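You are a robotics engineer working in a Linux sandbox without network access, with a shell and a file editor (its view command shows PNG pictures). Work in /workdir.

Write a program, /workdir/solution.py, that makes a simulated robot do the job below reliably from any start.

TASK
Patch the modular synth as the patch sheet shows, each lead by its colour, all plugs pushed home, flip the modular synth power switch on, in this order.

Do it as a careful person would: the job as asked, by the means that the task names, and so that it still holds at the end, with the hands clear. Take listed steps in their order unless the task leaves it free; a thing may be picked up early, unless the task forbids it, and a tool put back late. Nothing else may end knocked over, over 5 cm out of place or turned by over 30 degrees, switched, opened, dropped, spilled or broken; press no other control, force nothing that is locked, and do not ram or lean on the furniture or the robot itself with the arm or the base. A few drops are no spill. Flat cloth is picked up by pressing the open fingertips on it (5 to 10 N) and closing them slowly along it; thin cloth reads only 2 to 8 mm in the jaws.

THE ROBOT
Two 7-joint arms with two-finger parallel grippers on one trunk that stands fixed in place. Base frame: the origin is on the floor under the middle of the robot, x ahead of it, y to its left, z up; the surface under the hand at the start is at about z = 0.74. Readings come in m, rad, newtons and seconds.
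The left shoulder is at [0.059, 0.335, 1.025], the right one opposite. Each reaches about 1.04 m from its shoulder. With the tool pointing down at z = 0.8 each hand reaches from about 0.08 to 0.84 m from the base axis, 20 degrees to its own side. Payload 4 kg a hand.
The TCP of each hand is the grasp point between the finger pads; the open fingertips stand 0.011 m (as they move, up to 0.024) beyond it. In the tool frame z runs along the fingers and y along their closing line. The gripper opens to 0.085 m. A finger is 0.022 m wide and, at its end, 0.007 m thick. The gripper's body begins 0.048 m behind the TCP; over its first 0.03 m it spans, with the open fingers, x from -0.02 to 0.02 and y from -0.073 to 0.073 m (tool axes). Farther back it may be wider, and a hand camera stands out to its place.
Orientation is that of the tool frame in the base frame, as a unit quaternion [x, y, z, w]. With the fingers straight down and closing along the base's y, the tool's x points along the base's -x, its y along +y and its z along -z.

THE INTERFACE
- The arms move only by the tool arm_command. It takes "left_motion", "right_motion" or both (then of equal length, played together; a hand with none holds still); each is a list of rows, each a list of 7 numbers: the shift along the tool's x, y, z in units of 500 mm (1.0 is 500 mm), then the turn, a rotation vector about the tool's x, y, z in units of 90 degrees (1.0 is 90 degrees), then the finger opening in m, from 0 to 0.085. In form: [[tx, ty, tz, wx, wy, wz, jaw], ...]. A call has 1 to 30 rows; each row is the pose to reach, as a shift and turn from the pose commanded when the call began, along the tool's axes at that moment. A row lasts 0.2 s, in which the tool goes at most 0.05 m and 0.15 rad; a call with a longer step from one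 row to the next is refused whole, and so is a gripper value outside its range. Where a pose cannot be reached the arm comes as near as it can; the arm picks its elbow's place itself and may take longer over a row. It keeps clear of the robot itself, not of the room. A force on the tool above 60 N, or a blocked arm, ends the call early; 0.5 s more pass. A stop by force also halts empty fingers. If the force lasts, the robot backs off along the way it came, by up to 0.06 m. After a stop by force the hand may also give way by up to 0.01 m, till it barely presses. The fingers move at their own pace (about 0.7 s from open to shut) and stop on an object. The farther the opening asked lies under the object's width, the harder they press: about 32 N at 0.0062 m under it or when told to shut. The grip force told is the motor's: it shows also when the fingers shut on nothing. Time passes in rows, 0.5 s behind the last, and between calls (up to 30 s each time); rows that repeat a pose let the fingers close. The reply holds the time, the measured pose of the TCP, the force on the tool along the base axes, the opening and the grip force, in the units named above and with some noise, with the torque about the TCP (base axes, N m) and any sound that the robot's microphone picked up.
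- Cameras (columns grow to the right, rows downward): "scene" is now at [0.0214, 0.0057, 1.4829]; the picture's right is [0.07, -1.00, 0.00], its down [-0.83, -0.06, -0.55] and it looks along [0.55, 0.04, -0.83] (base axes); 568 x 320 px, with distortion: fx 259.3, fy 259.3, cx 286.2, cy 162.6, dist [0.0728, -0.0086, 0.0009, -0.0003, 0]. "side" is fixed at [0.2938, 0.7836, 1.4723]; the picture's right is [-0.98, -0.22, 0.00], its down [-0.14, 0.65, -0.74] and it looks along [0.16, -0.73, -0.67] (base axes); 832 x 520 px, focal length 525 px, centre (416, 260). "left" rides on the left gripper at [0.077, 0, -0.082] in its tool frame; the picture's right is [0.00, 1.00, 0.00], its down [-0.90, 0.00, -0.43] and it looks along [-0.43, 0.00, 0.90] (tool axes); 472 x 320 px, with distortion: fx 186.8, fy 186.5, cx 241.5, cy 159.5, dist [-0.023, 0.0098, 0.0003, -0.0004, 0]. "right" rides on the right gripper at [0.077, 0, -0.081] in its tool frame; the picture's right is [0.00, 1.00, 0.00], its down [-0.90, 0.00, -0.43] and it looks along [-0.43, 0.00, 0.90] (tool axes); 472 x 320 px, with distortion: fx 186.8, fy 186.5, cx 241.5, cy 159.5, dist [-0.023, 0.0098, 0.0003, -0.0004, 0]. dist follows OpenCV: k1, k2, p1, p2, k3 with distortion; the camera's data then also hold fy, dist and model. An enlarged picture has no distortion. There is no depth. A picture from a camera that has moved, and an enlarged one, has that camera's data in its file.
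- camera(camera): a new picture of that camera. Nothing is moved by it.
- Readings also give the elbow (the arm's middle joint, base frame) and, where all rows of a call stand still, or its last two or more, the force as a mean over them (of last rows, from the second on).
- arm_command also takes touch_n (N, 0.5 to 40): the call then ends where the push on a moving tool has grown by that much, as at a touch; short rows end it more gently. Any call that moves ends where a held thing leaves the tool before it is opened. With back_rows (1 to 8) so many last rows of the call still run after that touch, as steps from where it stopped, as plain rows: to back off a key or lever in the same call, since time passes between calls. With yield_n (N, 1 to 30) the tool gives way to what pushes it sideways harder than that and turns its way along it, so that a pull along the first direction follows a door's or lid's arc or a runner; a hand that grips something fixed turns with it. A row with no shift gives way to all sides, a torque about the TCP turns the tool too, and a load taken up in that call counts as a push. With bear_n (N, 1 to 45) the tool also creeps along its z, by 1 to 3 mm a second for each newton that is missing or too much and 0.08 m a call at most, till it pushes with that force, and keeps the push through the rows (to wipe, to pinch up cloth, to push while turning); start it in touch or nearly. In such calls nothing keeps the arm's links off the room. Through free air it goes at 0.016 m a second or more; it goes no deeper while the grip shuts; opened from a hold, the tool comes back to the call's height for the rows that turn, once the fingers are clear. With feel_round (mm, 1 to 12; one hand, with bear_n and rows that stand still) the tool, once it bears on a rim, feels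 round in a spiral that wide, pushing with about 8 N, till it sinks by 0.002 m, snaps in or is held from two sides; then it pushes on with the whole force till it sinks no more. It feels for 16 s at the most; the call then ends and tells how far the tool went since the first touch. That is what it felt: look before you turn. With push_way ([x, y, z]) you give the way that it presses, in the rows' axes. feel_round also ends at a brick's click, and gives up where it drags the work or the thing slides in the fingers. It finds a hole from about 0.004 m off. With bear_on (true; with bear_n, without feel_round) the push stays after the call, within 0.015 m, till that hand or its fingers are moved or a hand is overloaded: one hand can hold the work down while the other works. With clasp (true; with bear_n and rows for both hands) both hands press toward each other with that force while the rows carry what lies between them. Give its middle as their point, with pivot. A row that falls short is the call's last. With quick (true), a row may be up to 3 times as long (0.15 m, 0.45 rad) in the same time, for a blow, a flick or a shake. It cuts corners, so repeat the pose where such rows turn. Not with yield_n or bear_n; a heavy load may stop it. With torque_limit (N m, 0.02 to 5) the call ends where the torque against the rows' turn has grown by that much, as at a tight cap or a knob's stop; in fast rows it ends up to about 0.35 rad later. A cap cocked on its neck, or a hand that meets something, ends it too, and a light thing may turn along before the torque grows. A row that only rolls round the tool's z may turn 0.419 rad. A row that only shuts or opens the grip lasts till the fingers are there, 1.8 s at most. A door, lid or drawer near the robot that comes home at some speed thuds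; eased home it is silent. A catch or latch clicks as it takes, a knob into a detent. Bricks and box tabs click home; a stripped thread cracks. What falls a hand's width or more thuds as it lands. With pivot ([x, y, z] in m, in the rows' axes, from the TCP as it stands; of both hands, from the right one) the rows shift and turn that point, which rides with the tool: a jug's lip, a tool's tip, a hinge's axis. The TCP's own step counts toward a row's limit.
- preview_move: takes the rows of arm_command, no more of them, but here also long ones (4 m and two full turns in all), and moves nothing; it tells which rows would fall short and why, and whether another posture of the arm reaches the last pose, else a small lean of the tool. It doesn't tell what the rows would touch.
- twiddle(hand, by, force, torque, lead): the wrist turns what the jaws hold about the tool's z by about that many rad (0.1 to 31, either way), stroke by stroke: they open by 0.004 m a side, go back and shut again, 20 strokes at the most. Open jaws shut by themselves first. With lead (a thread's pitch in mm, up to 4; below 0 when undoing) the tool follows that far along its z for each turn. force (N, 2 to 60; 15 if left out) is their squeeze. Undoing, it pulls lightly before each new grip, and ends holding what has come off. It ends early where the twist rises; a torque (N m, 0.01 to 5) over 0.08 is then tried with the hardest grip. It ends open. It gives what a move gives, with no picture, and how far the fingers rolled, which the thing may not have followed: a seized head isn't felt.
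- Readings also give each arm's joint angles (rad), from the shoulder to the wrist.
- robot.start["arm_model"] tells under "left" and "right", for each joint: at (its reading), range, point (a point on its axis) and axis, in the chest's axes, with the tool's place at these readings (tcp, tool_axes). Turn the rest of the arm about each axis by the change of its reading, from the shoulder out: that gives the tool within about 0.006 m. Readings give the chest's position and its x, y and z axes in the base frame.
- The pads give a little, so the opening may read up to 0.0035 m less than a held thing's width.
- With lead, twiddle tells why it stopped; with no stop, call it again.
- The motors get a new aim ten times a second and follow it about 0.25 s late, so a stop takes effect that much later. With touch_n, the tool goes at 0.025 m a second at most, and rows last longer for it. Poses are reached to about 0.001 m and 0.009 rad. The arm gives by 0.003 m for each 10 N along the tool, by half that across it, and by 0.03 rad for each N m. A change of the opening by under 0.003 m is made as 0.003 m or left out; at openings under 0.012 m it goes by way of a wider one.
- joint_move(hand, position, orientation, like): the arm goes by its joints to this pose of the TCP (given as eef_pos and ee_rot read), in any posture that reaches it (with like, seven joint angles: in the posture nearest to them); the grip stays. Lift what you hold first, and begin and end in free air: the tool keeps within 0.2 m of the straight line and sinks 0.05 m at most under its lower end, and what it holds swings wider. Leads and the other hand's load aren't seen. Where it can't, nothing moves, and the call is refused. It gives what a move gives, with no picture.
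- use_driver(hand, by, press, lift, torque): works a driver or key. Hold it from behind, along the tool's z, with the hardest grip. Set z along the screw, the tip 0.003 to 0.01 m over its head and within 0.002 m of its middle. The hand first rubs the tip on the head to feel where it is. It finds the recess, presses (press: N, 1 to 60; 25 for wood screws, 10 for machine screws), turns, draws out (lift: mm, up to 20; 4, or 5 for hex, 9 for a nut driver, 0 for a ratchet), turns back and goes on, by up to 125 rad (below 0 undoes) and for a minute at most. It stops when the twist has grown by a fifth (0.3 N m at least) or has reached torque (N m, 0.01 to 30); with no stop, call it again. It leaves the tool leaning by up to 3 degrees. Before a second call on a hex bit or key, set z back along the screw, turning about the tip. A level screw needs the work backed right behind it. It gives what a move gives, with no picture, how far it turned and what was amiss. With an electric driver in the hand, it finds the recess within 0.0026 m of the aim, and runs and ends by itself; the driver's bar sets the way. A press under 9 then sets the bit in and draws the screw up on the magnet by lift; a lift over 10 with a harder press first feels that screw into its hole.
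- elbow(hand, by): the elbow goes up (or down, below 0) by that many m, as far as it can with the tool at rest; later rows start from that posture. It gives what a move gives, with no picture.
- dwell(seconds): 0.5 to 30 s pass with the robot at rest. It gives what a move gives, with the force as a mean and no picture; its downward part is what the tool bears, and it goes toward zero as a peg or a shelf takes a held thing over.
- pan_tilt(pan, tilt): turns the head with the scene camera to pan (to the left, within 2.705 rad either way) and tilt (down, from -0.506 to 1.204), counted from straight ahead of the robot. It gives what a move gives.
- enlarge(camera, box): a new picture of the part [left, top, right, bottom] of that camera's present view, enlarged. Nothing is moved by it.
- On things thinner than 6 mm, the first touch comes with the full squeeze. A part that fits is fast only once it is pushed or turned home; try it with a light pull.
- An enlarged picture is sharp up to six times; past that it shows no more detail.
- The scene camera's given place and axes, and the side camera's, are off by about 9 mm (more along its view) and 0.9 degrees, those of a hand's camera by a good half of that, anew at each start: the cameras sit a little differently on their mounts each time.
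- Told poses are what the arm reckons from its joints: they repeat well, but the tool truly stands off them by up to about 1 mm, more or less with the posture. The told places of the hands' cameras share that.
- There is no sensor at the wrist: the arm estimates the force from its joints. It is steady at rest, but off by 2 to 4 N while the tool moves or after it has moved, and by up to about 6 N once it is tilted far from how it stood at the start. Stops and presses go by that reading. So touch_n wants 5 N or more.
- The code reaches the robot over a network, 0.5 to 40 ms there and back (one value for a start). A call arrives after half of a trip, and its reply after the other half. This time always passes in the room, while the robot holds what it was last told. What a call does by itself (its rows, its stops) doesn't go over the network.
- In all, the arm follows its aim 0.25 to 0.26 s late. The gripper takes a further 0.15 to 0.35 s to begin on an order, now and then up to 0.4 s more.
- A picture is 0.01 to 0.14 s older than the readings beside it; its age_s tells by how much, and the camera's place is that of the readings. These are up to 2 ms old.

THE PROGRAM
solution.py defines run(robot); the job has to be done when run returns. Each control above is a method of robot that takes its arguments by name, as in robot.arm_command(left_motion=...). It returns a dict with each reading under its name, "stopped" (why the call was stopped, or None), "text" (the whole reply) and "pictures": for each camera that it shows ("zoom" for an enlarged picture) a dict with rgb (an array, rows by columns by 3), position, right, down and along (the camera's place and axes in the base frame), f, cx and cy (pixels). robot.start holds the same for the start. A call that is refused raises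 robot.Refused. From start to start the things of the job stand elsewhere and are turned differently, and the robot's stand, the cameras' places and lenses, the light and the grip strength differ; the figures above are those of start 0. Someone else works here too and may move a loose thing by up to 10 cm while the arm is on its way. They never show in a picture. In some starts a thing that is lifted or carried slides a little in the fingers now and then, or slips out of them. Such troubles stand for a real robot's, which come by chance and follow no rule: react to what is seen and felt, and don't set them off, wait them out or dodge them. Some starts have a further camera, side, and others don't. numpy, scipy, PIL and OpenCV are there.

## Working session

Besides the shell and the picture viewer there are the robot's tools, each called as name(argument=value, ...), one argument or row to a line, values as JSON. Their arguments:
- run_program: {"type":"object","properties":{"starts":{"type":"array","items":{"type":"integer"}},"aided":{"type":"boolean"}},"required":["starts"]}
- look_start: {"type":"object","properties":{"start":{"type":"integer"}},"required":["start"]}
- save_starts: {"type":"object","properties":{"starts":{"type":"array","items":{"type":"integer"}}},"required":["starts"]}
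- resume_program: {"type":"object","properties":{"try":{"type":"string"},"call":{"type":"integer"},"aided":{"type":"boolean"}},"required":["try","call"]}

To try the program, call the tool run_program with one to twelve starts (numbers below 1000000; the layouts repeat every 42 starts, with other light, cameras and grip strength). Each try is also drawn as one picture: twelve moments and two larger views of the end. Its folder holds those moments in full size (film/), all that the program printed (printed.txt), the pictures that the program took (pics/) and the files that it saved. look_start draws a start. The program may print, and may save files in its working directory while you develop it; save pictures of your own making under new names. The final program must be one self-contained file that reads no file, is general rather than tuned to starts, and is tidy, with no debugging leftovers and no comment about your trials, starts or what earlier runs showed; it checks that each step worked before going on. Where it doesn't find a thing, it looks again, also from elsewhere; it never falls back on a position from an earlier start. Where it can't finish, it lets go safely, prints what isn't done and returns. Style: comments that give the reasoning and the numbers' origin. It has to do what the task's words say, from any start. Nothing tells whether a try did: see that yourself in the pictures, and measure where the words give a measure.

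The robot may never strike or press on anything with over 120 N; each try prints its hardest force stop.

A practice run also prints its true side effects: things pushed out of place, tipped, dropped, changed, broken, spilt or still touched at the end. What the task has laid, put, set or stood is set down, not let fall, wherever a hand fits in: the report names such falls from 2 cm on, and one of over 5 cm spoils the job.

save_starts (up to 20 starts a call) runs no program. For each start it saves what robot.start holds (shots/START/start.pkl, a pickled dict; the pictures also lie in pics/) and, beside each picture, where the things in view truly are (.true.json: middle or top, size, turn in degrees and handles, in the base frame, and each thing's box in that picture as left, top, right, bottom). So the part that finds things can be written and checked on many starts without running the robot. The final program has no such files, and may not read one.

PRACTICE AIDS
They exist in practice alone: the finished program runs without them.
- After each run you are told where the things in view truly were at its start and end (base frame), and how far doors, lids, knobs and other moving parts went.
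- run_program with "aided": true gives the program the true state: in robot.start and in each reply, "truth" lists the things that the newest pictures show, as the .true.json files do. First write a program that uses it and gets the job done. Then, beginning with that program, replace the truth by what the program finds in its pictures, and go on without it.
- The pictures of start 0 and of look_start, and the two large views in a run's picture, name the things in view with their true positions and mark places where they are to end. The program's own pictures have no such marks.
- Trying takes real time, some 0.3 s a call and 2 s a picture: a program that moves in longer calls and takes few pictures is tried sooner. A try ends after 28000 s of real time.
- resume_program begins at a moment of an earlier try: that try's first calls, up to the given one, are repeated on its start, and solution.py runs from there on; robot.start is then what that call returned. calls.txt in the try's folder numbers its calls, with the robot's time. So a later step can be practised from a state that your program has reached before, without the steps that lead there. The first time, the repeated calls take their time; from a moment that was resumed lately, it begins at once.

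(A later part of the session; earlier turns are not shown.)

View /workdir/v/a.png

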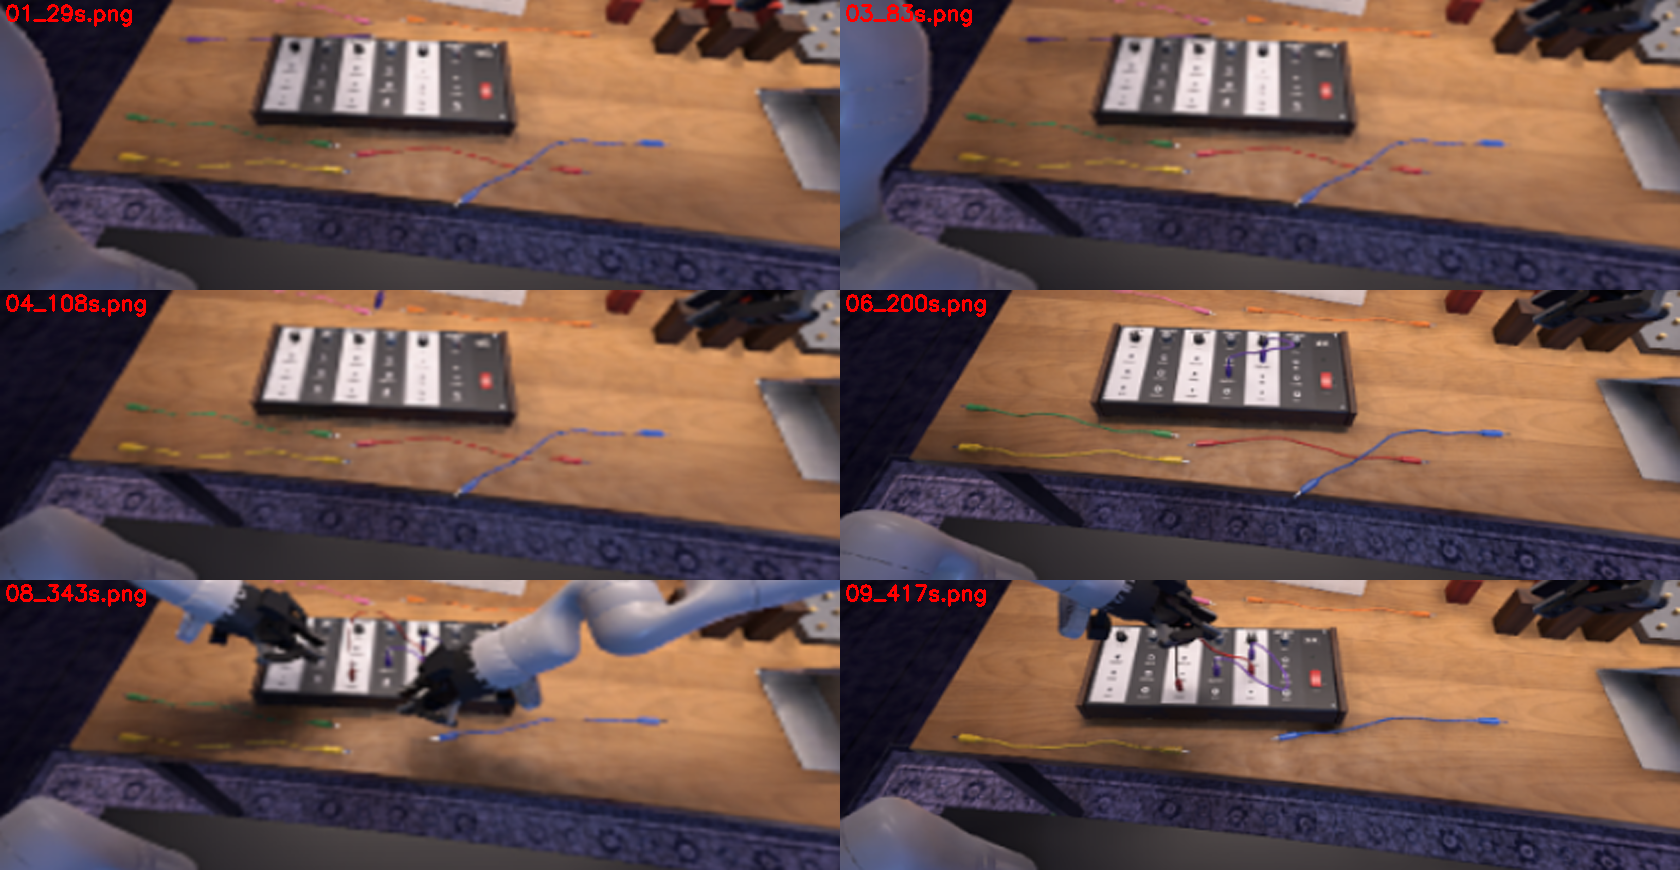

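View /workdir/v/hook.png

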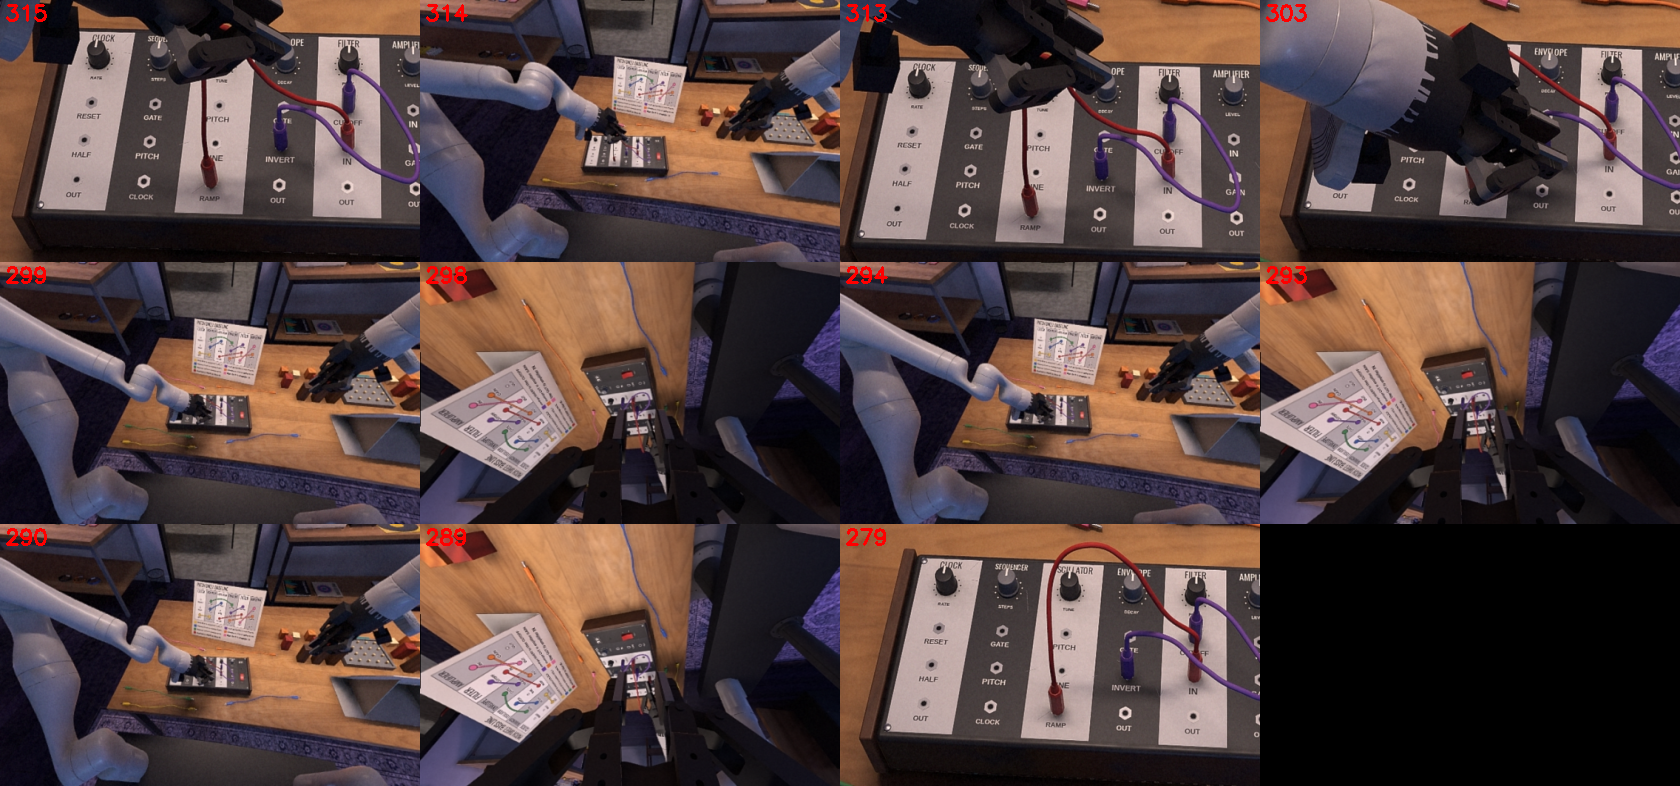

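```bash
cd /workdir && cat src/80_lead.py
```

```text
# ---------------------------------------------------------------- one lead

HOVER = PIN + 0.016     # height of a plug's foot over the jack before it is lined up; its grip may be 12 mm out
LOOP = 0.165            # how high a plugged lead may arch over the panel: its plug and nearly half its cable
HANG = LOOP + 0.227     # of a held plug that points straight down, so that the other one dangles above those loops
PICK_GRIPS = ((40, False), (65, False), (90, False), (90, True), (65, True))    # degrees to the plug, flipped
Hold = namedtuple("Hold", "hand plug grip ahead skew jaw")


class Lead:
    """Brings one lead into its two jacks. One hand lifts it by a plug, the other catches the plug that then
    dangles, and each plugs its end in: a plug let go over the panel would land where no hand can take it."""

    def __init__(self, job, colour, jacks):
        self.job, self.eyes, self.room, self.colour = job, job.eyes, job.room, colour
        self.jacks = dict(zip(job.hands.values(), sorted(jacks)))   # the left hand serves the left jack
        self.sight = Sight(job, colour)
        self.mounts = self.eyes.mounts

    def heading(self, hand, degrees):
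        """A level direction, so many degrees from straight onto the panel, coming from the hand's own side."""
        return level(self.room.panel.yaw - hand.side * np.radians(degrees))

    def jack(self, hand):
        return self.room.panel.jack(self.jacks[hand])

    def close_on(self, hand, grip, least=0.0095):
        """The body is 11 mm across its flats and 12 mm across its corners; more means another lead's cable too."""
        hand.grip(0)
        log("gap", hand.gap, hand.read("finger_force"))
        if not least < hand.gap < 0.0135:
            raise Trouble("the fingers missed the plug")
        hand.held = grip

    # -- taking it up

    def hang_poses(self, hand, grip, degrees, start, farthest=0.6):
        """Up from start till the lead hangs free, then across to over its jacks, as far as the arms reach at that
        height. The plug leans by 10 degrees or more, so the cable leaves it towards the other hand and hangs there;
        the more it leans, the less cable its arch takes up, some 45 mm a radian."""
        ahead, lean = self.heading(hand, degrees), 0.8 * (np.arccos(grip.axis[2]) - GRIP_ANGLE) + np.radians(10)
        over = np.mean([self.jack(each) for each in self.jacks], 0) - 0.06 * ahead
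        poses = []
        for (x, y, _), limit in ((start, farthest), (over, 0.53)):
            foot = np.array([np.clip(x, 0.36, limit), np.clip(y, -0.45, 0.45), self.room.panel.origin[2] + HANG + 0.045 * lean])
            plug = Plug(foot, -np.cos(lean) * UP - np.sin(lean) * ahead)
            poses.append(pose_for(plug, grip, np.cos(lean) * ahead - np.sin(lean) * UP))
        return poses

    def hangs(self, hand, grip, start, and_insert):
        """Options (cost, poses) to hold the lead up; with and_insert they go on to the jack."""
        onward = self.insertions(hand, grip)[:2] if and_insert else [(0, [])]
        return [(cost + abs(degrees - 55) / 30 + 8 * (0.67 - farthest), self.hang_poses(hand, grip, degrees, start, farthest) + poses)
                for degrees in (55, 75, 35, 15) for farthest in (0.67, 0.6, 0.53) if farthest == 0.67 or farthest < start[0]
                for cost, poses, *_ in onward]

    def holds(self, hand, plug, awkward, grips=PICK_GRIPS, bare=0.008):
        """Options (cost, poses, Hold) to get the fingers round a loose plug. Next to the case only the steeper grips fit.
        Awkward holds stand askew, which reaches further, or come at a raised plug from the side."""
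        raised = plug.at(-BODY / 2)[2] > self.room.table + 0.009
        down = frame(plug.axis, -UP)[:, 0]
        ways = [(0, down, 0)]
        if awkward:
            ways += [(2 + 5 * abs(skew), down, skew) for skew in (-0.55, -0.3, 0.3, 0.55)]
            ways += [(abs(roll), turns(plug.axis, roll) @ down, 0) for roll in np.radians(np.r_[-150:0:30, 30:181:30]) if raised]
            ways += [(6, turns(plug.axis, roll) @ down, 0) for roll in (-0.3, 0.3) if not raised]
        options = []
        for (degrees, flipped), (cost, ahead, skew) in itertools.product(grips, ways):
            grip, jaw = grip_of(np.radians(degrees), PLUG_RADIUS - 0.001, flipped, bare), JAW_NARROW + 0.022 * abs(skew)
            pose = pose_for(plug, grip, ahead, skew)
            room = hand_room(self.room, [shifted(pose, 0.005 * raised * UP)], jaw)[0]       # fingertips may touch the panel
            come = [shifted(pose, -0.09 * ahead), shifted(pose, 0.005 * raised * UP)]
            if room > 0.002 and pose.R[2, 2] < -0.3 and hand.plan(come, alone_from=0):
                cost += flipped + 100 * max(0, 0.012 - room) + 4 * max(0, -hand.side * plug.foot[1])
                # A plug that still lies where this very hold was tried wants another one.
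                cost += 8 * sum(norm(pose.p - old.p) < 0.01 and norm(turn_of(old.R.T @ pose.R)) < 0.15 for old in hand.tried)
                options.append((cost, come, Hold(hand, plug, grip, ahead, skew, jaw)))
        return options

    def pick_options(self, hand, plug, crowding, awkward):
        """The grip that also inserts is best; the others come at the price of a second catch."""
        return [(cost + 25 * crowding + more + 5 * (not and_insert), come + [shifted(come[1], 0.06 * UP)] + onward, hold)
                for cost, come, hold in self.holds(hand, plug, awkward)
                for and_insert in {bool(self.insertions(hand, hold.grip)), False}
                for more, onward in self.hangs(hand, hold.grip, plug.foot, and_insert)]

    def choose_pick(self):
        """(first posture, Hold). Awkward ways are looked into only where the plain ones come dear or have failed."""
        found = self.sight.find_loose()
        for awkward in (self.job.troubles > 1, True):
            plans = [hand.best_plan([option for crowding, plug in found for option in self.pick_options(hand, plug, crowding, awkward)],
                                    alone_from=0) for hand in self.jacks]
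            cost, postures, option = min(filter(None, plans), key=lambda plan: plan[0], default=(np.inf, None, None))
            if awkward or cost < 15:
                break
        if not option:
            raise Trouble("no hand can get at the lead")
        log("pick", option[2].hand.name, cost, *option[2][1:])
        return postures[0], option[2]

    def take(self, posture, hold, least=0.0095, lightly=False):
        """From the posture over the plug, down onto it by the hand's own camera till the fingertips touch, and just clear again;
        or lightly, 5 mm clear of the table, unless what they touched was higher than that."""
        hand, plug, grip, ahead, skew, jaw = hold
        hand.tried.append(pose_for(plug, grip, ahead, skew))
        hand.grip(jaw)
        hand.fly(posture, other_idle=True)
        for height in (0.03, 0.012):
            plug = self.sight.look_again(hand, plug)
            pose = pose_for(plug, grip, ahead, skew)
            if not hand.slide(shifted(pose, -height * ahead)) and norm(hand.pose.p - pose.p + height * ahead) > 0.006:
                raise Trouble("the hand does not get down to the plug")
        for touch in (5, 8):        # the force reading of a moving arm may feign the lighter touch
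            hand.slide(shifted(pose, 0.005 * ahead), touch_n=touch)
            if (pose.p - hand.pose.p) @ ahead < 0.001:
                break
        log("touch", hand.pose.p - pose.p, bool(self.job.reading["stopped"]), hand.force)
        if (pose.p - hand.pose.p) @ ahead > 0.0055 and plug.foot[2] < self.room.table + 0.009:
            self.sweep_aside(hand, ahead)
            raise Trouble("another plug lay under a finger")
        clear = np.clip((hand.pose.p - pose.p) @ ahead + 0.002, 0.0015, 0.005) if lightly else 0.0015
        # Closing, the fingertips move forward by about 1 mm; but of a hand that leans sideways, the lower one rises.
        hand.nudge((min(0.002, (jaw / 2 - PLUG_RADIUS) * abs(pose.R[2, 1])) - clear) * ahead)
        self.close_on(hand, grip, least)

    def sweep_aside(self, hand, ahead):
        """Opening while it bears on a loose thing with some 5 N, a finger drags that out of the way."""
        hand.nudge(0.0015 * ahead)
        hand.grip_in_place(hand.jaw + 0.012 * np.arange(1, 5))
        hand.nudge(-0.025 * ahead)

    def pick(self):
        posture, hold = self.choose_pick()
        self.job.park(hold.hand.other)
        if self.colour in Snag(self.job).colours:
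            self.job.free_leads()
            raise Trouble("the lead was caught under the sheet's stand")
        self.take(posture, hold)
        hold.hand.nudge(0.06 * UP, step=0.015)

    def hang(self, hand):
        start = hand.held.to_room(hand.pose).foot
        rise = [shifted(hand.pose, 0.1 * UP)] if abs(self.room.panel.local(start)[1]) < 0.1 and start[2] < self.room.table + 0.15 else []
        for and_insert in (True, False):
            planned = hand.best_plan([(cost, rise + poses) for cost, poses in self.hangs(hand, hand.held, start, and_insert)],
                                     2, from_here=True, alone_from=len(rise) + 3)
            if planned:
                return hand.trace(planned[1][:steps_through([hand.pose] + planned[2][1])[1][len(rise) + 2] + 1])
        raise Trouble("the lead cannot be held up")

    def past_lead(self, tip, move, *arguments):
        """Make the move clear of the lead that hangs down to that tip."""
        self.room.dangling = tip
        try:
            move(*arguments)
        finally:
            self.room.dangling = None

    def catch(self, hand):
        holder = hand.other
        near = holder.held.to_room(holder.pose).at(-BODY) + 0.055 * unit(holder.pose.R[:, 2] * [1, 1, 0]) - 0.26 * UP
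        if self.job.troubles:       # from its parking place the hand's camera takes in the whole lead
            self.job.attempt(self.past_lead, near - 0.04 * UP, self.job.park, hand)
        self.job.call("dwell", seconds=3.5)     # the swing dies in about 5 s
        self.sight.check_grip(holder)
        plug = self.sight.dangling(["scene", holder.name, hand.name], near, (0.075, 0.075, 0.06))
        if not plug:
            raise Trouble("the dangling plug is not to be seen")
        log("dangles", plug.at(-BODY / 2) - near)
        # Lower down the fingers would pinch a plugged lead's loop along with the plug, and pull that lead out.
        lift = (LOOP - self.room.panel.local(plug.foot)[2]) * UP
        if lift[2] > 0.008 and self.room.plugged and holder.plan([shifted(holder.pose, lift)], from_here=True):
            holder.nudge(lift, step=0.005)
            plug = Plug(plug.foot + lift, plug.axis)
        # If the holder's own grip is no good for the jack, this hand will have to hold the lead up in its turn.
        onward = self.insertions(hand, FREE_GRIP)[:4] if self.can_insert(holder) else self.hangs(hand, FREE_GRIP, plug.foot, True)
        options = []
        for degrees, (cost, poses, *_) in itertools.product((75, 55, 95, 30), onward + [(10, [])]):
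            ahead = self.heading(hand, degrees)
            pose = pose_for(plug, FREE_GRIP, ahead)
            options.append((cost + abs(degrees - 75) / 30, [shifted(pose, -0.07 * pose.R[:, 2]), pose, *poses], ahead))
        planned = hand.best_plan(options, alone_from=2)
        if not planned:
            raise Trouble("the dangling plug cannot be reached")
        ahead = planned[2][2]
        log("catch", hand.name, planned[0], ahead)
        self.past_lead(plug.at(PIN), hand.fly, planned[1][0])
        hand.grip(0.036)
        pose = pose_for(self.sight.settled(["scene", hand.name], plug), FREE_GRIP, ahead)
        hand.slide(shifted(pose, -0.04 * pose.R[:, 2]))
        hand.slide(pose, step=0.015)
        self.close_on(hand, FREE_GRIP)

    def let_dangle(self, hand):
        """The hands trade heights, and this one lets its plug go where it will hang, to catch it anew."""
        holder = hand.other
        start = holder.held.to_room(holder.pose).foot
        for and_insert in (True, False):
            for _, poses in self.job.ranked(self.hangs(holder, holder.held, start, and_insert))[:8]:
                if not holder.plan(poses, from_here=True, alone_from=0):
                    continue
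                rise = holder.plan(poses[:2], from_here=True, alone_from=0)[1]
                for aside, drop in ((0.1, 0.17), (0.14, 0.13), (0.16, 0.08)):
                    low = poses[1].p - aside * self.heading(hand, 90) + 0.03 * self.heading(hand, 0) - drop * UP
                    step_back = shifted(hand.pose, -0.06 * self.heading(hand, 90))
                    sink = hand.plan([step_back, Pose(low, hand.pose.R)], from_here=True, alone_from=0)
                    if sink and self.move_in_turns((holder, hand), (rise, sink[1])):
                        log("let dangle", hand.name, aside)
                        return self.let_go(hand, 0.05)
        raise Trouble("the hands cannot trade heights")

    def move_in_turns(self, hands, courses):
        turns = in_turns(hands, courses)
        for hand, postures in turns or []:
            hand.trace(postures)
        return bool(turns)

    def let_go(self, hand, jaw=JAW_NARROW):
        """A cable that the other hand draws aside stays between the fingers for 100 mm of their way back."""
        hand.held = None
        hand.grip(jaw)
        hand.nudge(-(0.07 if hand.other.held is None else 0.11) * hand.aim.R[:, 2], step=0.02)

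    # -- bringing it to the jacks

    def stances(self, hand, grip, height):
        """(cost, pose, heading) with a plug so held at that height over the hand's jack, the clearest first."""
        jack, stances = self.jacks[hand], []
        others = [self.room.panel.jack(other) for other in self.room.plugged if other != jack]
        for degrees in range(-30, 121, 15):
            ahead = self.heading(hand, degrees)
            pose = pose_for(Plug(self.jack(hand) + height * UP, -UP), grip, ahead)
            if hand_room(self.room, [pose], 2 * PLUG_RADIUS, jack)[0] < 0.002 or not len(hand.chain.postures(pose)):
                continue
            # A plugged lead stands up from its plug for some 90 mm before it bends over.
            middles, radii = hand_outline(pose.p[None], pose.R[None], JAW_NARROW)
            cables = [(post_distance(middles, other, 0.11, 0.003) - radii).min() for other in others]
            stances.append((abs(degrees - 60) / 45 + sum(60 * max(0, 0.025 - room) for room in cables), pose, ahead))
        return sorted(stances, key=lambda stance: stance[0])

    def insertions(self, hand, grip):
        """Options (cost, poses, heading) to bring the held plug down over its jack, and in till it stands by itself."""
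        if not 15 < np.degrees(np.arctan2(grip.axis[0], grip.axis[2])) < 55:
            return []
        return [(cost, [shifted(pose, 0.14 * UP - 0.02 * ahead), shifted(pose, (HOVER - 0.006) * UP), pose], ahead)
                for cost, pose, ahead in self.stances(hand, grip, 0.006)]

    def can_insert(self, hand):
        """Not if the plug has slid so far that the pads have only its pin or cable."""
        return hand.gap > 0.009 and bool(hand.best_plan(self.insertions(hand, hand.held), 1, from_here=True, alone_from=0))

    def watch_posts(self, hand, worker_ahead):
        """Options (cost, poses) for the hand to look across the other's work, low, from in front of the case."""
        panel = self.room.panel
        jack = self.jack(hand.other)
        target, u = jack + 0.02 * UP, panel.local(jack)[0]
        options = []
        for aside, v, w, degrees in itertools.product((0.1, 0.13, 0.16), (-0.105, -0.135), (0.09, 0.125), (90, 70)):
            ahead = self.heading(hand, degrees)
            pose = Pose(panel.place([u - hand.side * aside, v, w]), attitude(np.arctan2(ahead[1], ahead[0]), GRIP_ANGLE))
            lens = self.eyes.lens(hand.name, pose)
            sight, lines = unit((target - lens.p) * [1, 1, 0]), np.linspace(lens.p, target + [[-0.02], [0], [0.02]] * UP, 40, axis=1)[:, 8:]
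            behind_plugs = sum(post_distance(lines[1], panel.jack(other), 0.06, 0.007).min() < 0.004 for other in self.room.plugged)
            middles, radii = hand_outline(pose.p[None], pose.R[None], JAW_NARROW)
            behind_fingers = (apart(lines, np.zeros(32), middles[0], radii) < 0.005).sum()
            # Two lines of sight tell most at right angles; a little more to the plug's front, the worker's fingers hide less.
            cost = 3 * behind_plugs + 1.5 * behind_fingers + 4 * (sight @ worker_ahead + 0.35) ** 2 + 10 * norm(target - lens.p) + 10 * w
            if len(hand.chain.postures(pose)):
                options.append((cost, [shifted(pose, (0.19 - w) * UP), pose]))
        return options

    def bring_both(self):
        """One plug to over its jack, the other hand to where it can watch. Gives the first hand."""
        for hand in sorted(self.jacks, key=lambda hand: self.jacks[hand][1]):
            for cost, poses, ahead in self.job.ranked(self.insertions(hand, hand.held))[:5]:
                if not hand.plan(poses, from_here=True, alone_from=0):
                    continue
                course = hand.plan(poses[:2], from_here=True, alone_from=0)[1]
                for _, post in self.job.ranked(self.watch_posts(hand.other, ahead))[:12]:
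                    watch = hand.other.plan(post, from_here=True, alone_from=0)
                    if watch and self.move_in_turns((hand, hand.other), (course, watch[1])):
                        log("bring", hand.name, cost, ahead, self.room.panel.local(post[-1].p))
                        return hand
        raise Trouble("the hands cannot bring the lead to its jacks")

    def bring_second(self, hand):
        """The hand that is free again goes to watch; where there is no short way to its post, by way of its parking place."""
        options, slant = self.insertions(hand, hand.held), self.heading(hand, 45)
        # Near its shoulder an arm can turn the tool to the front only further out; from the side it would lie along the loops.
        options += [(cost + 1.7 + 10 * far, [pose_for(Plug(self.jack(hand) + 0.15 * UP + far * slant, -UP), hand.held, slant)] + poses, ahead)
                    for far in (0.03, 0.07) for cost, poses, ahead in options if -0.1 < ahead @ self.heading(hand, 90) < 0.6]
        _, _, (_, poses, ahead) = hand.best_plan(options, from_here=True, alone_from=0)
        course = hand.plan(poses[:-1], from_here=True, alone_from=0)[1]
        watcher, outlines = hand.other, arm_outline(hand.chain, course, hand.gap)

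        def makes_way(post):
            middles, radii = hand_outline(post.p[None], post.R[None], JAW_NARROW)
            return apart(*outlines, middles[0], radii).min() > 0.012

        posts = [(cost, post[1:]) for cost, post in self.watch_posts(watcher, ahead) if makes_way(post[1])]
        watch = watcher.best_plan(posts, from_here=True)
        log("second", hand.name, ahead, watch and self.room.panel.local(watch[2][1][-1].p), len(poses))
        if watch:
            watcher.trace(watch[1])
            if hand.room_round(course).min() > 0:
                return hand.trace(course)
        self.job.withdraw(watcher)
        self.job.park(watcher)
        hand.trace(course)
        watch = watcher.best_plan(self.watch_posts(watcher, ahead))
        log("roundabout", watch and self.room.panel.local(watch[2][1][-1].p))
        if watch and self.job.attempt(watcher.fly, watch[1][0]):
            watcher.trace(watch[1])

    # -- plugging it in

    def measure(self, hand):
        """Whether the hands' cameras show the held plug plainly, and that plug counted from its jack."""
        plain = self.sight.in_hand(hand, self.job.hands, self.mounts)
        plug = hand.held.to_room(hand.pose)
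        return plain, Plug(plug.foot - self.jack(hand), plug.axis)

    def line_up(self, hand):
        """The pin upright and 5 mm over the jack. A jack takes a pin that is 1.8 mm off, and a last correction
        of under 3 mm comes true to well within that. If other views of the plug have not helped, feel has to do."""
        for turn in range(4):
            plain, plug = self.measure(hand)
            log("align", plain, plug.at(PIN) * 1e3, plug.axis)
            if not (plain or turn or self.job.troubles > 2):
                raise Trouble("the held plug is not plain to see")
            if not hand.correct(pose_for(Plug(self.jack(hand) + (PIN + 0.005) * UP, -UP), hand.held, hand.pose.R[:, 2])):
                hand.nudge(0.015 * UP)
                raise Trouble("the hand is hindered over the jack")
            if norm(plug.at(PIN)[:2]) + BODY * norm(plug.axis[:2]) < 0.003:
                return

    def entered(self, hand):
        """The height of the plug's foot if its pin is 3 mm or more down the hole, not on the nut or tipped over; else None."""
        plug = self.measure(hand)[1]
        log("height", plug.foot * 1e3, plug.axis)
        return plug.foot[2] if plug.foot[2] < PIN - 0.003 and norm(plug.foot[:2]) < 0.004 and norm(plug.axis[:2]) < 0.14 else None

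    def insert(self, hand):
        """The jack's spring is heard to snap behind the pin's tip when the plug is home."""
        jack, snaps = self.jacks[hand], self.job.heard["snap"]
        self.mounts = self.job.survey.register()
        self.line_up(hand)
        hand.nudge(-0.011 * UP, touch_n=7)      # the first 6 mm of the jack take about 3 N
        height = self.entered(hand)
        if height is None:
            hand.slide(hand.aim, rest=4, bear_n=12, feel_round=5, push_way=(-UP @ hand.aim.R).tolist())
            log("felt", self.job.reading["stopped"])
            height = self.entered(hand)
        home = self.job.heard["snap"] > snaps
        if height is None and not home:
            hand.nudge(0.02 * UP)
            raise Trouble("the pin does not find the jack")
        self.room.plugged[jack] = self.colour
        # From about 21 N the plug slides in the pads, and the hand sinks further than it: keep that off the panel.
        spare = hand_room(self.room, [hand.pose], hand.gap, jack)[0] - 0.001
        if home or hand.drive(-UP, min(height + 0.004, spare), 26, "snap"):
            self.job.home.add(jack)
        self.let_go(hand)

    def reach_for(self, hand, grip, height):
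        """The open fingers round the plug that stands in the hand's jack."""
        options = []
        for cost, pose, _ in self.stances(hand, grip, height):
            back = shifted(pose, -0.07 * pose.R[:, 2])
            options.append((cost + 2 * norm(turn_of(hand.pose.R.T @ pose.R)), [shifted(back, 0.11 * UP), back, pose]))
        planned = hand.best_plan([(cost, poses[1:]) for cost, poses in options if norm(poses[1].p - hand.pose.p) < 0.08],
                                 1, from_here=True, skip=self.jacks[hand])
        hand.grip(JAW_NARROW)
        if planned:
            hand.slide(planned[2][1][0])
        else:
            self.job.withdraw(hand)
            planned = hand.best_plan(options, skip=self.jacks[hand])
            if not planned:
                raise Trouble("the plug in the jack cannot be reached")
            hand.fly(planned[1][0])
            hand.trace(planned[1][:steps_through(planned[2][1])[1][1] + 1])
        hand.slide(planned[2][1][-1], step=0.015)

    def height(self, hand):
        """Of the plug that stands in the hand's jack; None if it is not there."""
        views = self.eyes.zooms(Plug(self.jack(hand), -UP).surroundings(0.04))
        for view in views:
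            view.remount(self.mounts[view.camera])
        heights = self.sight.standing(views, self.jacks[hand])
        return np.median(heights) if heights else None

    def press_home(self, hand):
        """Where friction alone would not carry the push, the pads bear on the plug's shoulder. No plug takes over 45 N."""
        jack = self.jacks[hand]
        if hand.held is not None:
            self.let_go(hand)
        height = self.height(hand)
        if height is None:
            del self.room.plugged[jack]
            return
        self.reach_for(hand, SHOULDER_GRIP, max(height, 0) + 0.002)     # a measured height may be 2 mm short
        hand.grip(0)
        log("shoulder", hand.gap)
        snapped = hand.gap > EMPTY and hand.drive(-UP, max(height, 0) + 0.009, 48, "snap")
        self.let_go(hand)
        if not snapped:
            height = self.height(hand)
            if height is None or height > 0.002:
                raise Trouble("the plug does not go home")
        self.job.home.add(jack)

    def unplug(self, hand):
        """The other plug is lost or badly held: begin anew from this one, whose place is known."""
        jack = self.jacks[hand]
        self.reach_for(hand, FREE_GRIP, 0)
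        self.close_on(hand, FREE_GRIP)
        if not hand.drive(UP, 0.012, 40, "pop"):
            self.let_go(hand)
            raise Trouble("the plug does not come out")
        self.job.pulled += 1
        self.job.home.remove(jack)
        del self.room.plugged[jack]
        hand.nudge(0.03 * UP, step=0.01)

    def lay_down(self):
        """Giving up: a lead that is in the air is laid along the front of the synth, not let fall."""
        holding = sorted((hand for hand in self.jacks if hand.held is not None), key=lambda hand: hand.pose.p[2])
        for hand in holding:
            if hand is holding[-1] and not any(jack in self.room.plugged for jack in self.jacks.values()):
                self.job.park(hand.other)
                options = []
                for aside, degrees in itertools.product((0.25, 0.15, 0.32), (90, 60, 120, -90)):
                    foot = self.room.panel.place([0.05 - hand.side * aside, -0.14, 0.012 - PANEL_HEIGHT])
                    pose = pose_for(Plug(foot, -self.heading(hand, degrees)), hand.held, -UP)
                    options.append((len(options), [shifted(pose, 0.25 * UP), pose]))
                planned = hand.best_plan(options, 1, from_here=True)
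                if planned:
                    hand.trace(planned[1])
            self.let_go(hand)
            self.job.withdraw(hand)

    # -- the whole

    def step(self):
        holding = [hand for hand in self.jacks if hand.held is not None]
        to_go = [hand for hand, jack in self.jacks.items() if jack not in self.room.plugged]
        proud = [hand for hand, jack in self.jacks.items() if hand not in to_go and jack not in self.job.home]
        if proud:
            self.press_home(proud[0])
        elif len(to_go) == 1:
            hand = to_go[0]
            if hand.held is None or not self.can_insert(hand):
                return self.unplug(hand.other)
            self.bring_second(hand)
            checkpoint(self.job, "insert2")  #DEV
            self.insert(hand)
        elif not holding:
            self.pick()
        elif len(holding) == 1:
            self.hang(holding[0])
            checkpoint(self.job, "hung")  #DEV
            self.catch(holding[0].other)
        else:
            for hand in holding:
                self.sight.check_grip(hand)
                if not self.can_insert(hand):
                    return self.let_dangle(hand)
            self.job.survey.follow_synth()
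            first = self.bring_both()
            checkpoint(self.job, "insert1")  #DEV
            self.insert(first)

    def patch(self):
        """Each step goes by what the hands hold and what is plugged, so after a trouble it just goes on from there."""
        self.job.troubles = 0
        for _ in range(40):     # a lead takes four steps if all goes well
            if self.job.home.issuperset(self.jacks.values()) or self.job.troubles > TRIES or self.colour in self.job.caught:
                break
            checkpoint(self.job, self.colour)  #DEV
            if not self.job.attempt(self.step):
                self.job.troubles += 1
                self.job.attempt(self.job.collect_hands)
        self.job.attempt(self.lay_down)
        for hand in self.jacks:
            if hand.held is not None:
                self.job.attempt(self.let_go, hand)
            self.job.attempt(self.job.withdraw, hand)
```

```bash
cd /workdir && cat t94.py; cat t91.py; cat src/75_grips.py; sed -n 1,80p src/00_head.py
```

```text
import re,glob,numpy as np
for d in sorted(glob.glob('runs/0*')):
    n=int(d[5:8])
    if n not in (38,52,56,59,64): continue
    L=open(d+'/log.txt').read().split('\n'); col=None; row=[]; org=''; after=None
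    for l in L:
        m=re.match(r'\[(\d+)s c(\d+) f\d+\] (.*)',l)
        if not m: continue
        t=m.group(3); w=t.split()[0]
        if w=='calibrated': org=t[11:27]
        if t.startswith('====='): col=t.split()[1]; after=True
        if w=='second' and col in('pink','orange','purple','red'):
            v=[float(x) for x in re.findall(r'-?\d+\.\d*',t)]
            side=1 if 'left' in t else -1
            row.append(f'{col[:2]}{int(round(-side*np.degrees(np.arctan2(v[1],v[0]))/15)*15)}')
        if w=='synth' and after:
            after=False; v=[float(x) for x in re.findall(r'-?\d+\.\d*',t.split(']',1)[1])]
            if v[4]<.4 or np.hypot(v[0],v[1])>2.5: row.append(f'<{np.hypot(v[0],v[1]):.0f}mm,{v[4]:.1f}>')
    if any(x in('pi45','pi60','pi75','or75') or '<' in x for x in row): print(d[5:],int(d.split('start')[1])%42,org,' '.join(row))
import re,glob,sys,numpy as np,collections
T=collections.defaultdict(lambda:[0,[]])
for d in sorted(glob.glob('runs/0*')):
    n=int(d[5:8])
    if n not in (38,52,56,59,64) and n<65: continue
    try: L=open(d+'/log.txt').read().split('\n')
    except: continue
    col=None; key=None; seen=set(); phase=None
    for l in L:
        m=re.match(r'\[(\d+)s c(\d+) f\d+\] (.*)',l)
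        if not m: continue
        t=m.group(3); c=m.group(2); w=t.split()[0]
        if t.startswith('====='): col=t.split()[1]
        if w=='bring':
            v=[float(x) for x in re.findall(r'-?\d+\.\d*',t)]
            side=1 if 'left' in t else -1
            deg=int(round(-side*np.degrees(np.arctan2(v[2],v[1]))/15)*15)
            key=(col,'1st',t.split()[1],deg); T[key][0]+=1; cur=key; flagged=False
        if w=='second':
            v=[float(x) for x in re.findall(r'-?\d+\.\d*',t)]
            side=1 if 'left' in t else -1
            deg=int(round(-side*np.degrees(np.arctan2(v[1],v[0]))/15)*15)
            k2=(col,'2nd',t.split()[1],deg); T[k2][0]+=1
        if w in('pick',): key=None
        bad=None
        if w=='TROUBLE' and ('slipped' in t or 'stopped' in t or 'not where' in t): bad='T'
        if 'HEARD' in t and 'pop' in t: bad='P'
        if w=='synth':
            v=re.findall(r'-?\d+\.\d*',t.split(']',1)[1])
            if len(v)>=5 and float(v[4])>0.4 and np.hypot(float(v[0]),float(v[1]))>4: bad='M'
        if bad and key and not flagged: T[key][1].append(f'{d[5:].replace("start","")}:{bad}{c}'); flagged=True
for k in sorted(T): print(k,T[k][0],' '.join(T[k][1]))
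# ---------------------------------------------------------------- grips

PAD = 0.011                     # half a finger's width
GRIP_ANGLE = np.radians(40)     # between tool and plug: with less the palm meets the cable, with more the camera the panel
JAW_NARROW = 0.022              # leaves 5 mm each side of a plug, and room for its neighbours
JAW_WIDE = 0.085
EMPTY = 0.0012                  # the opening reads less than this only on nothing; the 4 mm cable reads 2.5 mm


def grip_of(angle, depth, flipped=False, bare=0.008):
    """A plug in tool axes, at that angle to the fingers, its pin on the camera's side unless flipped. The pads
    reach past its axis by depth and leave so much of the body bare, to stay off the panel when it is home."""
    side, tip = -1 if flipped else 1, fingertip(2 * PLUG_RADIUS)
    sin, cos = np.sin(angle), np.cos(angle)
    axis, ahead = np.array([side * sin, 0, cos]), np.array([-side * cos, 0, sin])
    return Plug((tip * cos + PAD * sin + bare) * axis + (tip * sin + PAD * abs(cos) - depth) * ahead, axis)


# For a plug that hangs or stands free: deeper would hide its outline from the other hand's camera.
FREE_GRIP = grip_of(GRIP_ANGLE, 0.009)
# The pads' lowest corners close round the cable's sleeve just behind the body and push on its shoulder.
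SHOULDER_GRIP = grip_of(GRIP_ANGLE, 2 * PAD * np.cos(GRIP_ANGLE), bare=BODY + 0.001)


def pose_for(plug, grip, ahead, skew=0.0):
    """The tool's pose in which the grip is that plug, with the fingers coming at it along ahead.
    With skew they stand turned about that way, and will swing a loose plug into line as they close."""
    if skew:
        axis = rotation(skew * ahead) @ plug.axis
        hub = max(0.02, (grip.foot - fingertip(0) * UP) @ grip.axis)      # the pads' corner comes 20 mm or more behind the foot
        plug = Plug(plug.at(-hub) + hub * axis, axis)
    axes = frame(plug.axis, ahead) @ frame(grip.axis, UP).T
    return Pose(plug.foot - axes @ grip.foot, axes)


def hand_room(room, poses, gap, skip=None):
    """Least room round the hand alone at each of the poses."""
    return room.clearance(*hand_outline(np.array([p.p for p in poses]), np.array([p.R for p in poses]), gap), skip=skip)


def in_turns(hands, courses):
    """Shares two hands' courses out in turns, so that they keep apart and the lead between them stays slack.
    Gives [(hand, postures)] with the fewest turns, or None."""
    (middles_a, radii_a), (middles_b, radii_b) = (arm_outline(h.chain, q, h.gap) for h, q in zip(hands, courses))
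    room = np.array([apart(middles_b, radii_b, middles, radii_a) for middles in middles_a])
    ends = []
    for hand, q in zip(hands, courses):
        p, rot = hand.chain.forward(q)[:2]
        ends.append(p + rot @ hand.held.at(-BODY))
    span = ends[0][:, None] - ends[1]
    # A level span needs 70 mm of the cable for its two bends, a hanging one has only one bend.
    slack = np.maximum(CABLE - 0.07 + 0.15 * abs(span[..., 2]), norm(span[0, 0]) + 0.002) - norm(span)
    fine = (room > min(0.012, room[0, 0] - 0.002)) & (slack > 0)
    ways, queue = {(0, 0): []}, [(0, 0)]
    for here in queue:
        for k in (0, 1):
            there = list(here)
            while there[k] + 1 < fine.shape[k]:
                there[k] += 1
                if not fine[tuple(there)]:
                    break
                if tuple(there) not in ways:
                    ways[tuple(there)] = ways[here] + [(hands[k], courses[k][here[k]:there[k] + 1])]
                    queue.append(tuple(there))
    return ways.get((fine.shape[0] - 1, fine.shape[1] - 1))


"""Patch the modular synth as its patch sheet shows, then switch it on."""

import copy
import itertools
from collections import Counter, namedtuple
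from functools import cached_property

import cv2
import numpy as np
from scipy import ndimage
from scipy.optimize import least_squares, linear_sum_assignment
from scipy.spatial.distance import cdist
from scipy.spatial.transform import Rotation

TABLE_Z = 0.74          # as given; replaced by the panel's measured height less PANEL_HEIGHT
JOINT_MARGIN = 0.08     # rad kept from every joint's end
TRIES = 8               # troubles borne with one lead before it is given up

# The synth's make, in m, in panel axes: u to the right, v away from the player, w up,
# from the middle of the third module's face plate.
PITCH = 0.058                       # from module to module
ROWS = (0.012, -0.023, -0.058)      # v of the three jacks of a module
PLATE = (0.02875, 0.0835)           # half sides of a face plate; plates 0, 2 and 4 are white
PANEL_HEIGHT = 0.062                # over the table
CASE = [((-0.166, -0.089, -0.07), (0.268, 0.089, 0.0)),     # the box and its two wooden cheeks
        ((-0.166, -0.092, -0.07), (-0.151, 0.092, 0.005)), ((0.253, -0.092, -0.07), (0.268, 0.092, 0.005))]
KNOB_V, KNOB_HEIGHT, KNOB_RADIUS = 0.054, 0.022, 0.011
ROCKER, LAMP = (0.222, -0.031), (0.222, 0.02)

# The patch sheet: about A3, leaning back on its stand. Its drawing has the panel's 6 x 3 jacks on a regular grid,
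# given here in shares of its width (from the left) and height (from below).
SHEET = (0.42, 0.30)
SHEET_FOOT = 0.005      # its lower edge over the table
SHEET_BERTH = 0.012     # kept from it, as its place is known less well than the panel's
SHEET_LEAN = np.radians(30)
SHEET_COLUMNS = 0.107 + 0.1562 * np.arange(6)
SHEET_ROWS = 0.702 - 0.14 * np.arange(3)

# A plug, measured from its foot, where the pin leaves the eight-sided body.
PIN, BODY, RELIEF = 0.014, 0.03, 0.008
PIN_RADIUS, PLUG_RADIUS = 0.00175, 0.0056
CABLE = 0.29

# Tints (see View.tints) of the colours that leads come in, and of what lies behind them.
COLOURS = {"red": (0.74, 0.36), "orange": (0.44, 0.83), "yellow": (0.12, 0.8), "green": (-0.47, 0.08),
           "blue": (-0.29, -0.66), "purple": (0.31, -0.46), "pink": (0.49, 0.0)}
BACKDROPS = {"wood": (0.21, 0.42), "dim room": (0.03, -0.36)}
WARMER = np.array([0.38, 0.92])     # the way a tint shifts from the room's bluish light to the lamp's


class Trouble(Exception):
    """A step did not work out; the caller may try another way."""
```

```bash
cd /workdir && python3 t91.py | cut -c1-200; python3 t94.py
```

```text
('blue', '1st', 'left', 105) 1 
('blue', '1st', 'right', -15) 1 056_19:P805
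('blue', '1st', 'right', 0) 48 056_19:P583 056_8:T374 064_242:T223 064_249:T221
('blue', '1st', 'right', 15) 3 
('blue', '1st', 'right', 60) 1 
('blue', '1st', 'right', 120) 1 064_242:T1031
('blue', '2nd', 'left', 60) 31 
('blue', '2nd', 'left', 75) 14 
('blue', '2nd', 'left', 90) 9 
('blue', '2nd', 'right', 75) 1 
('green', '1st', 'left', 60) 44 
('green', '1st', 'left', 75) 3 
('green', '1st', 'left', 120) 1 064_241:P1138
('green', '2nd', 'right', 60) 39 
('green', '2nd', 'right', 75) 5 
('green', '2nd', 'right', 90) 3 
('green', '2nd', 'right', 120) 1 
('orange', '1st', 'right', 30) 1 064_243:T718
('orange', '1st', 'right', 45) 2 064_243:T697 064_243:P890
('orange', '1st', 'right', 60) 42 052_188:T682 064_243:T629 064_243:T649
('orange', '1st', 'right', 75) 4 
('orange', '1st', 'right', 90) 3 
('orange', '2nd', 'left', 0) 36 
('orange', '2nd', 'left', 15) 3 
('orange', '2nd', 'left', 30) 1 
('orange', '2nd', 'left', 75) 9 
('pink', '1st', 'right', 60) 36 052_188:M600 052_203:M663
('pink', '1st', 'right', 75) 4 
('pink', '2nd', 'left', 0) 2 
('pink', '2nd', 'left', 15) 5 
('pink', '2nd', 'left', 30) 25 
('pink', '2nd', 'left', 45) 2 
('pink', '2nd', 'left', 60) 2 
('pink', '2nd', 'left', 75) 4 
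('purple', '1st', 'right', 60) 46 052_188:M323 059_223:P379
('purple', '1st', 'right', 75) 3 
('purple', '1st', 'right', 105) 1 
('purple', '2nd', 'left', 0) 1 
('purple', '2nd', 'left', 15) 3 
('purple', '2nd', 'left', 30) 34 
('purple', '2nd', 'left', 45) 1 
('purple', '2nd', 'left', 60) 6 
('purple', '2nd', 'left', 75) 3 
('purple', '2nd', 'left', 90) 2 
('red', '1st', 'right', 0) 1 056_199:P654
('red', '1st', 'right', 15) 1 
('red', '1st', 'right', 60) 43 067_203:P289 067_243:M315
('red', '1st', 'right', 75) 6 
('red', '1st', 'right', 90) 3 056_199:P746 056_199:P1172
('red', '2nd', 'left', -15) 1 
('red', '2nd', 'left', 0) 2 
('red', '2nd', 'left', 15) 1 
('red', '2nd', 'left', 30) 5 
('red', '2nd', 'left', 45) 15 
('red', '2nd', 'left', 60) 12 
('red', '2nd', 'left', 75) 14 
('red', '2nd', 'left', 90) 8 
('red', '2nd', 'left', 105) 1 
('yellow', '1st', 'left', 60) 37 
('yellow', '1st', 'left', 75) 10 
('yellow', '1st', 'left', 90) 3 
('yellow', '2nd', 'right', -15) 1 
('yellow', '2nd', 'right', 0) 43 
('yellow', '2nd', 'right', 15) 3 
('yellow', '2nd', 'right', 30) 1 
('yellow', '2nd', 'right', 45) 1 
('yellow', '2nd', 'right', 90) 1 
038_start127 1 [0.5146 0.201  0 pu30 re60 pi60 or75
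038_start130 4 [0.4651 0.1341 0 pu60 re75 pi0 or75
052_start188 20 [ 0.624  -0.0472 pu30 <4mm,1.0> re45 <3mm,1.0> pi30 <4mm,1.0> or0 or0
052_start195 27 [0.5035 0.0023 0 pu30 re60 pi30 <3mm,1.0> or0 <3mm,1.0>
052_start199 31 [0.413  0.0116 0 pu30 re90 pi45 or15
052_start203 35 [0.4491 0.1355 0 pu75 re75 pi75 <4mm,0.2> or75
056_start19 19 [ 0.3978 -0.0383 pu30 re30 pi45 or30
056_start199 31 [0.413  0.0118 0 pu15 <3mm,1.0> re75 re75 or15 re90 re75 re75 re90 re-15
056_start3 3 [ 0.4984 -0.0318 pu30 <3mm,1.0> re45 or0
056_start35 35 [0.4506 0.135  0 pu60 re75 pi15 or75
056_start38 38 [0.4679 0.125  0 re75 or75
059_start223 13 [0.4042 0.0547 0 pu75 re75 pi75 or75
059_start234 24 [0.5131 0.0384 0 pu30 re45 pi30 <3mm,1.0> or0
059_start3 3 [ 0.4981 -0.0316 pu30 <3mm,1.0> re30 or0
059_start38 38 [0.4679 0.1251 0 pu60 re75 pi60 or0
064_start122 38 [0.4673 0.1261 0 pu60 re75 pi15 or75
064_start243 33 [0.4538 0.1299 0 pu60 re75 pi75 <5mm,0.1> or75 re90 re75 pu15
064_start246 36 [0.415  0.0981 0 pu75 re90 pi75 or75
```

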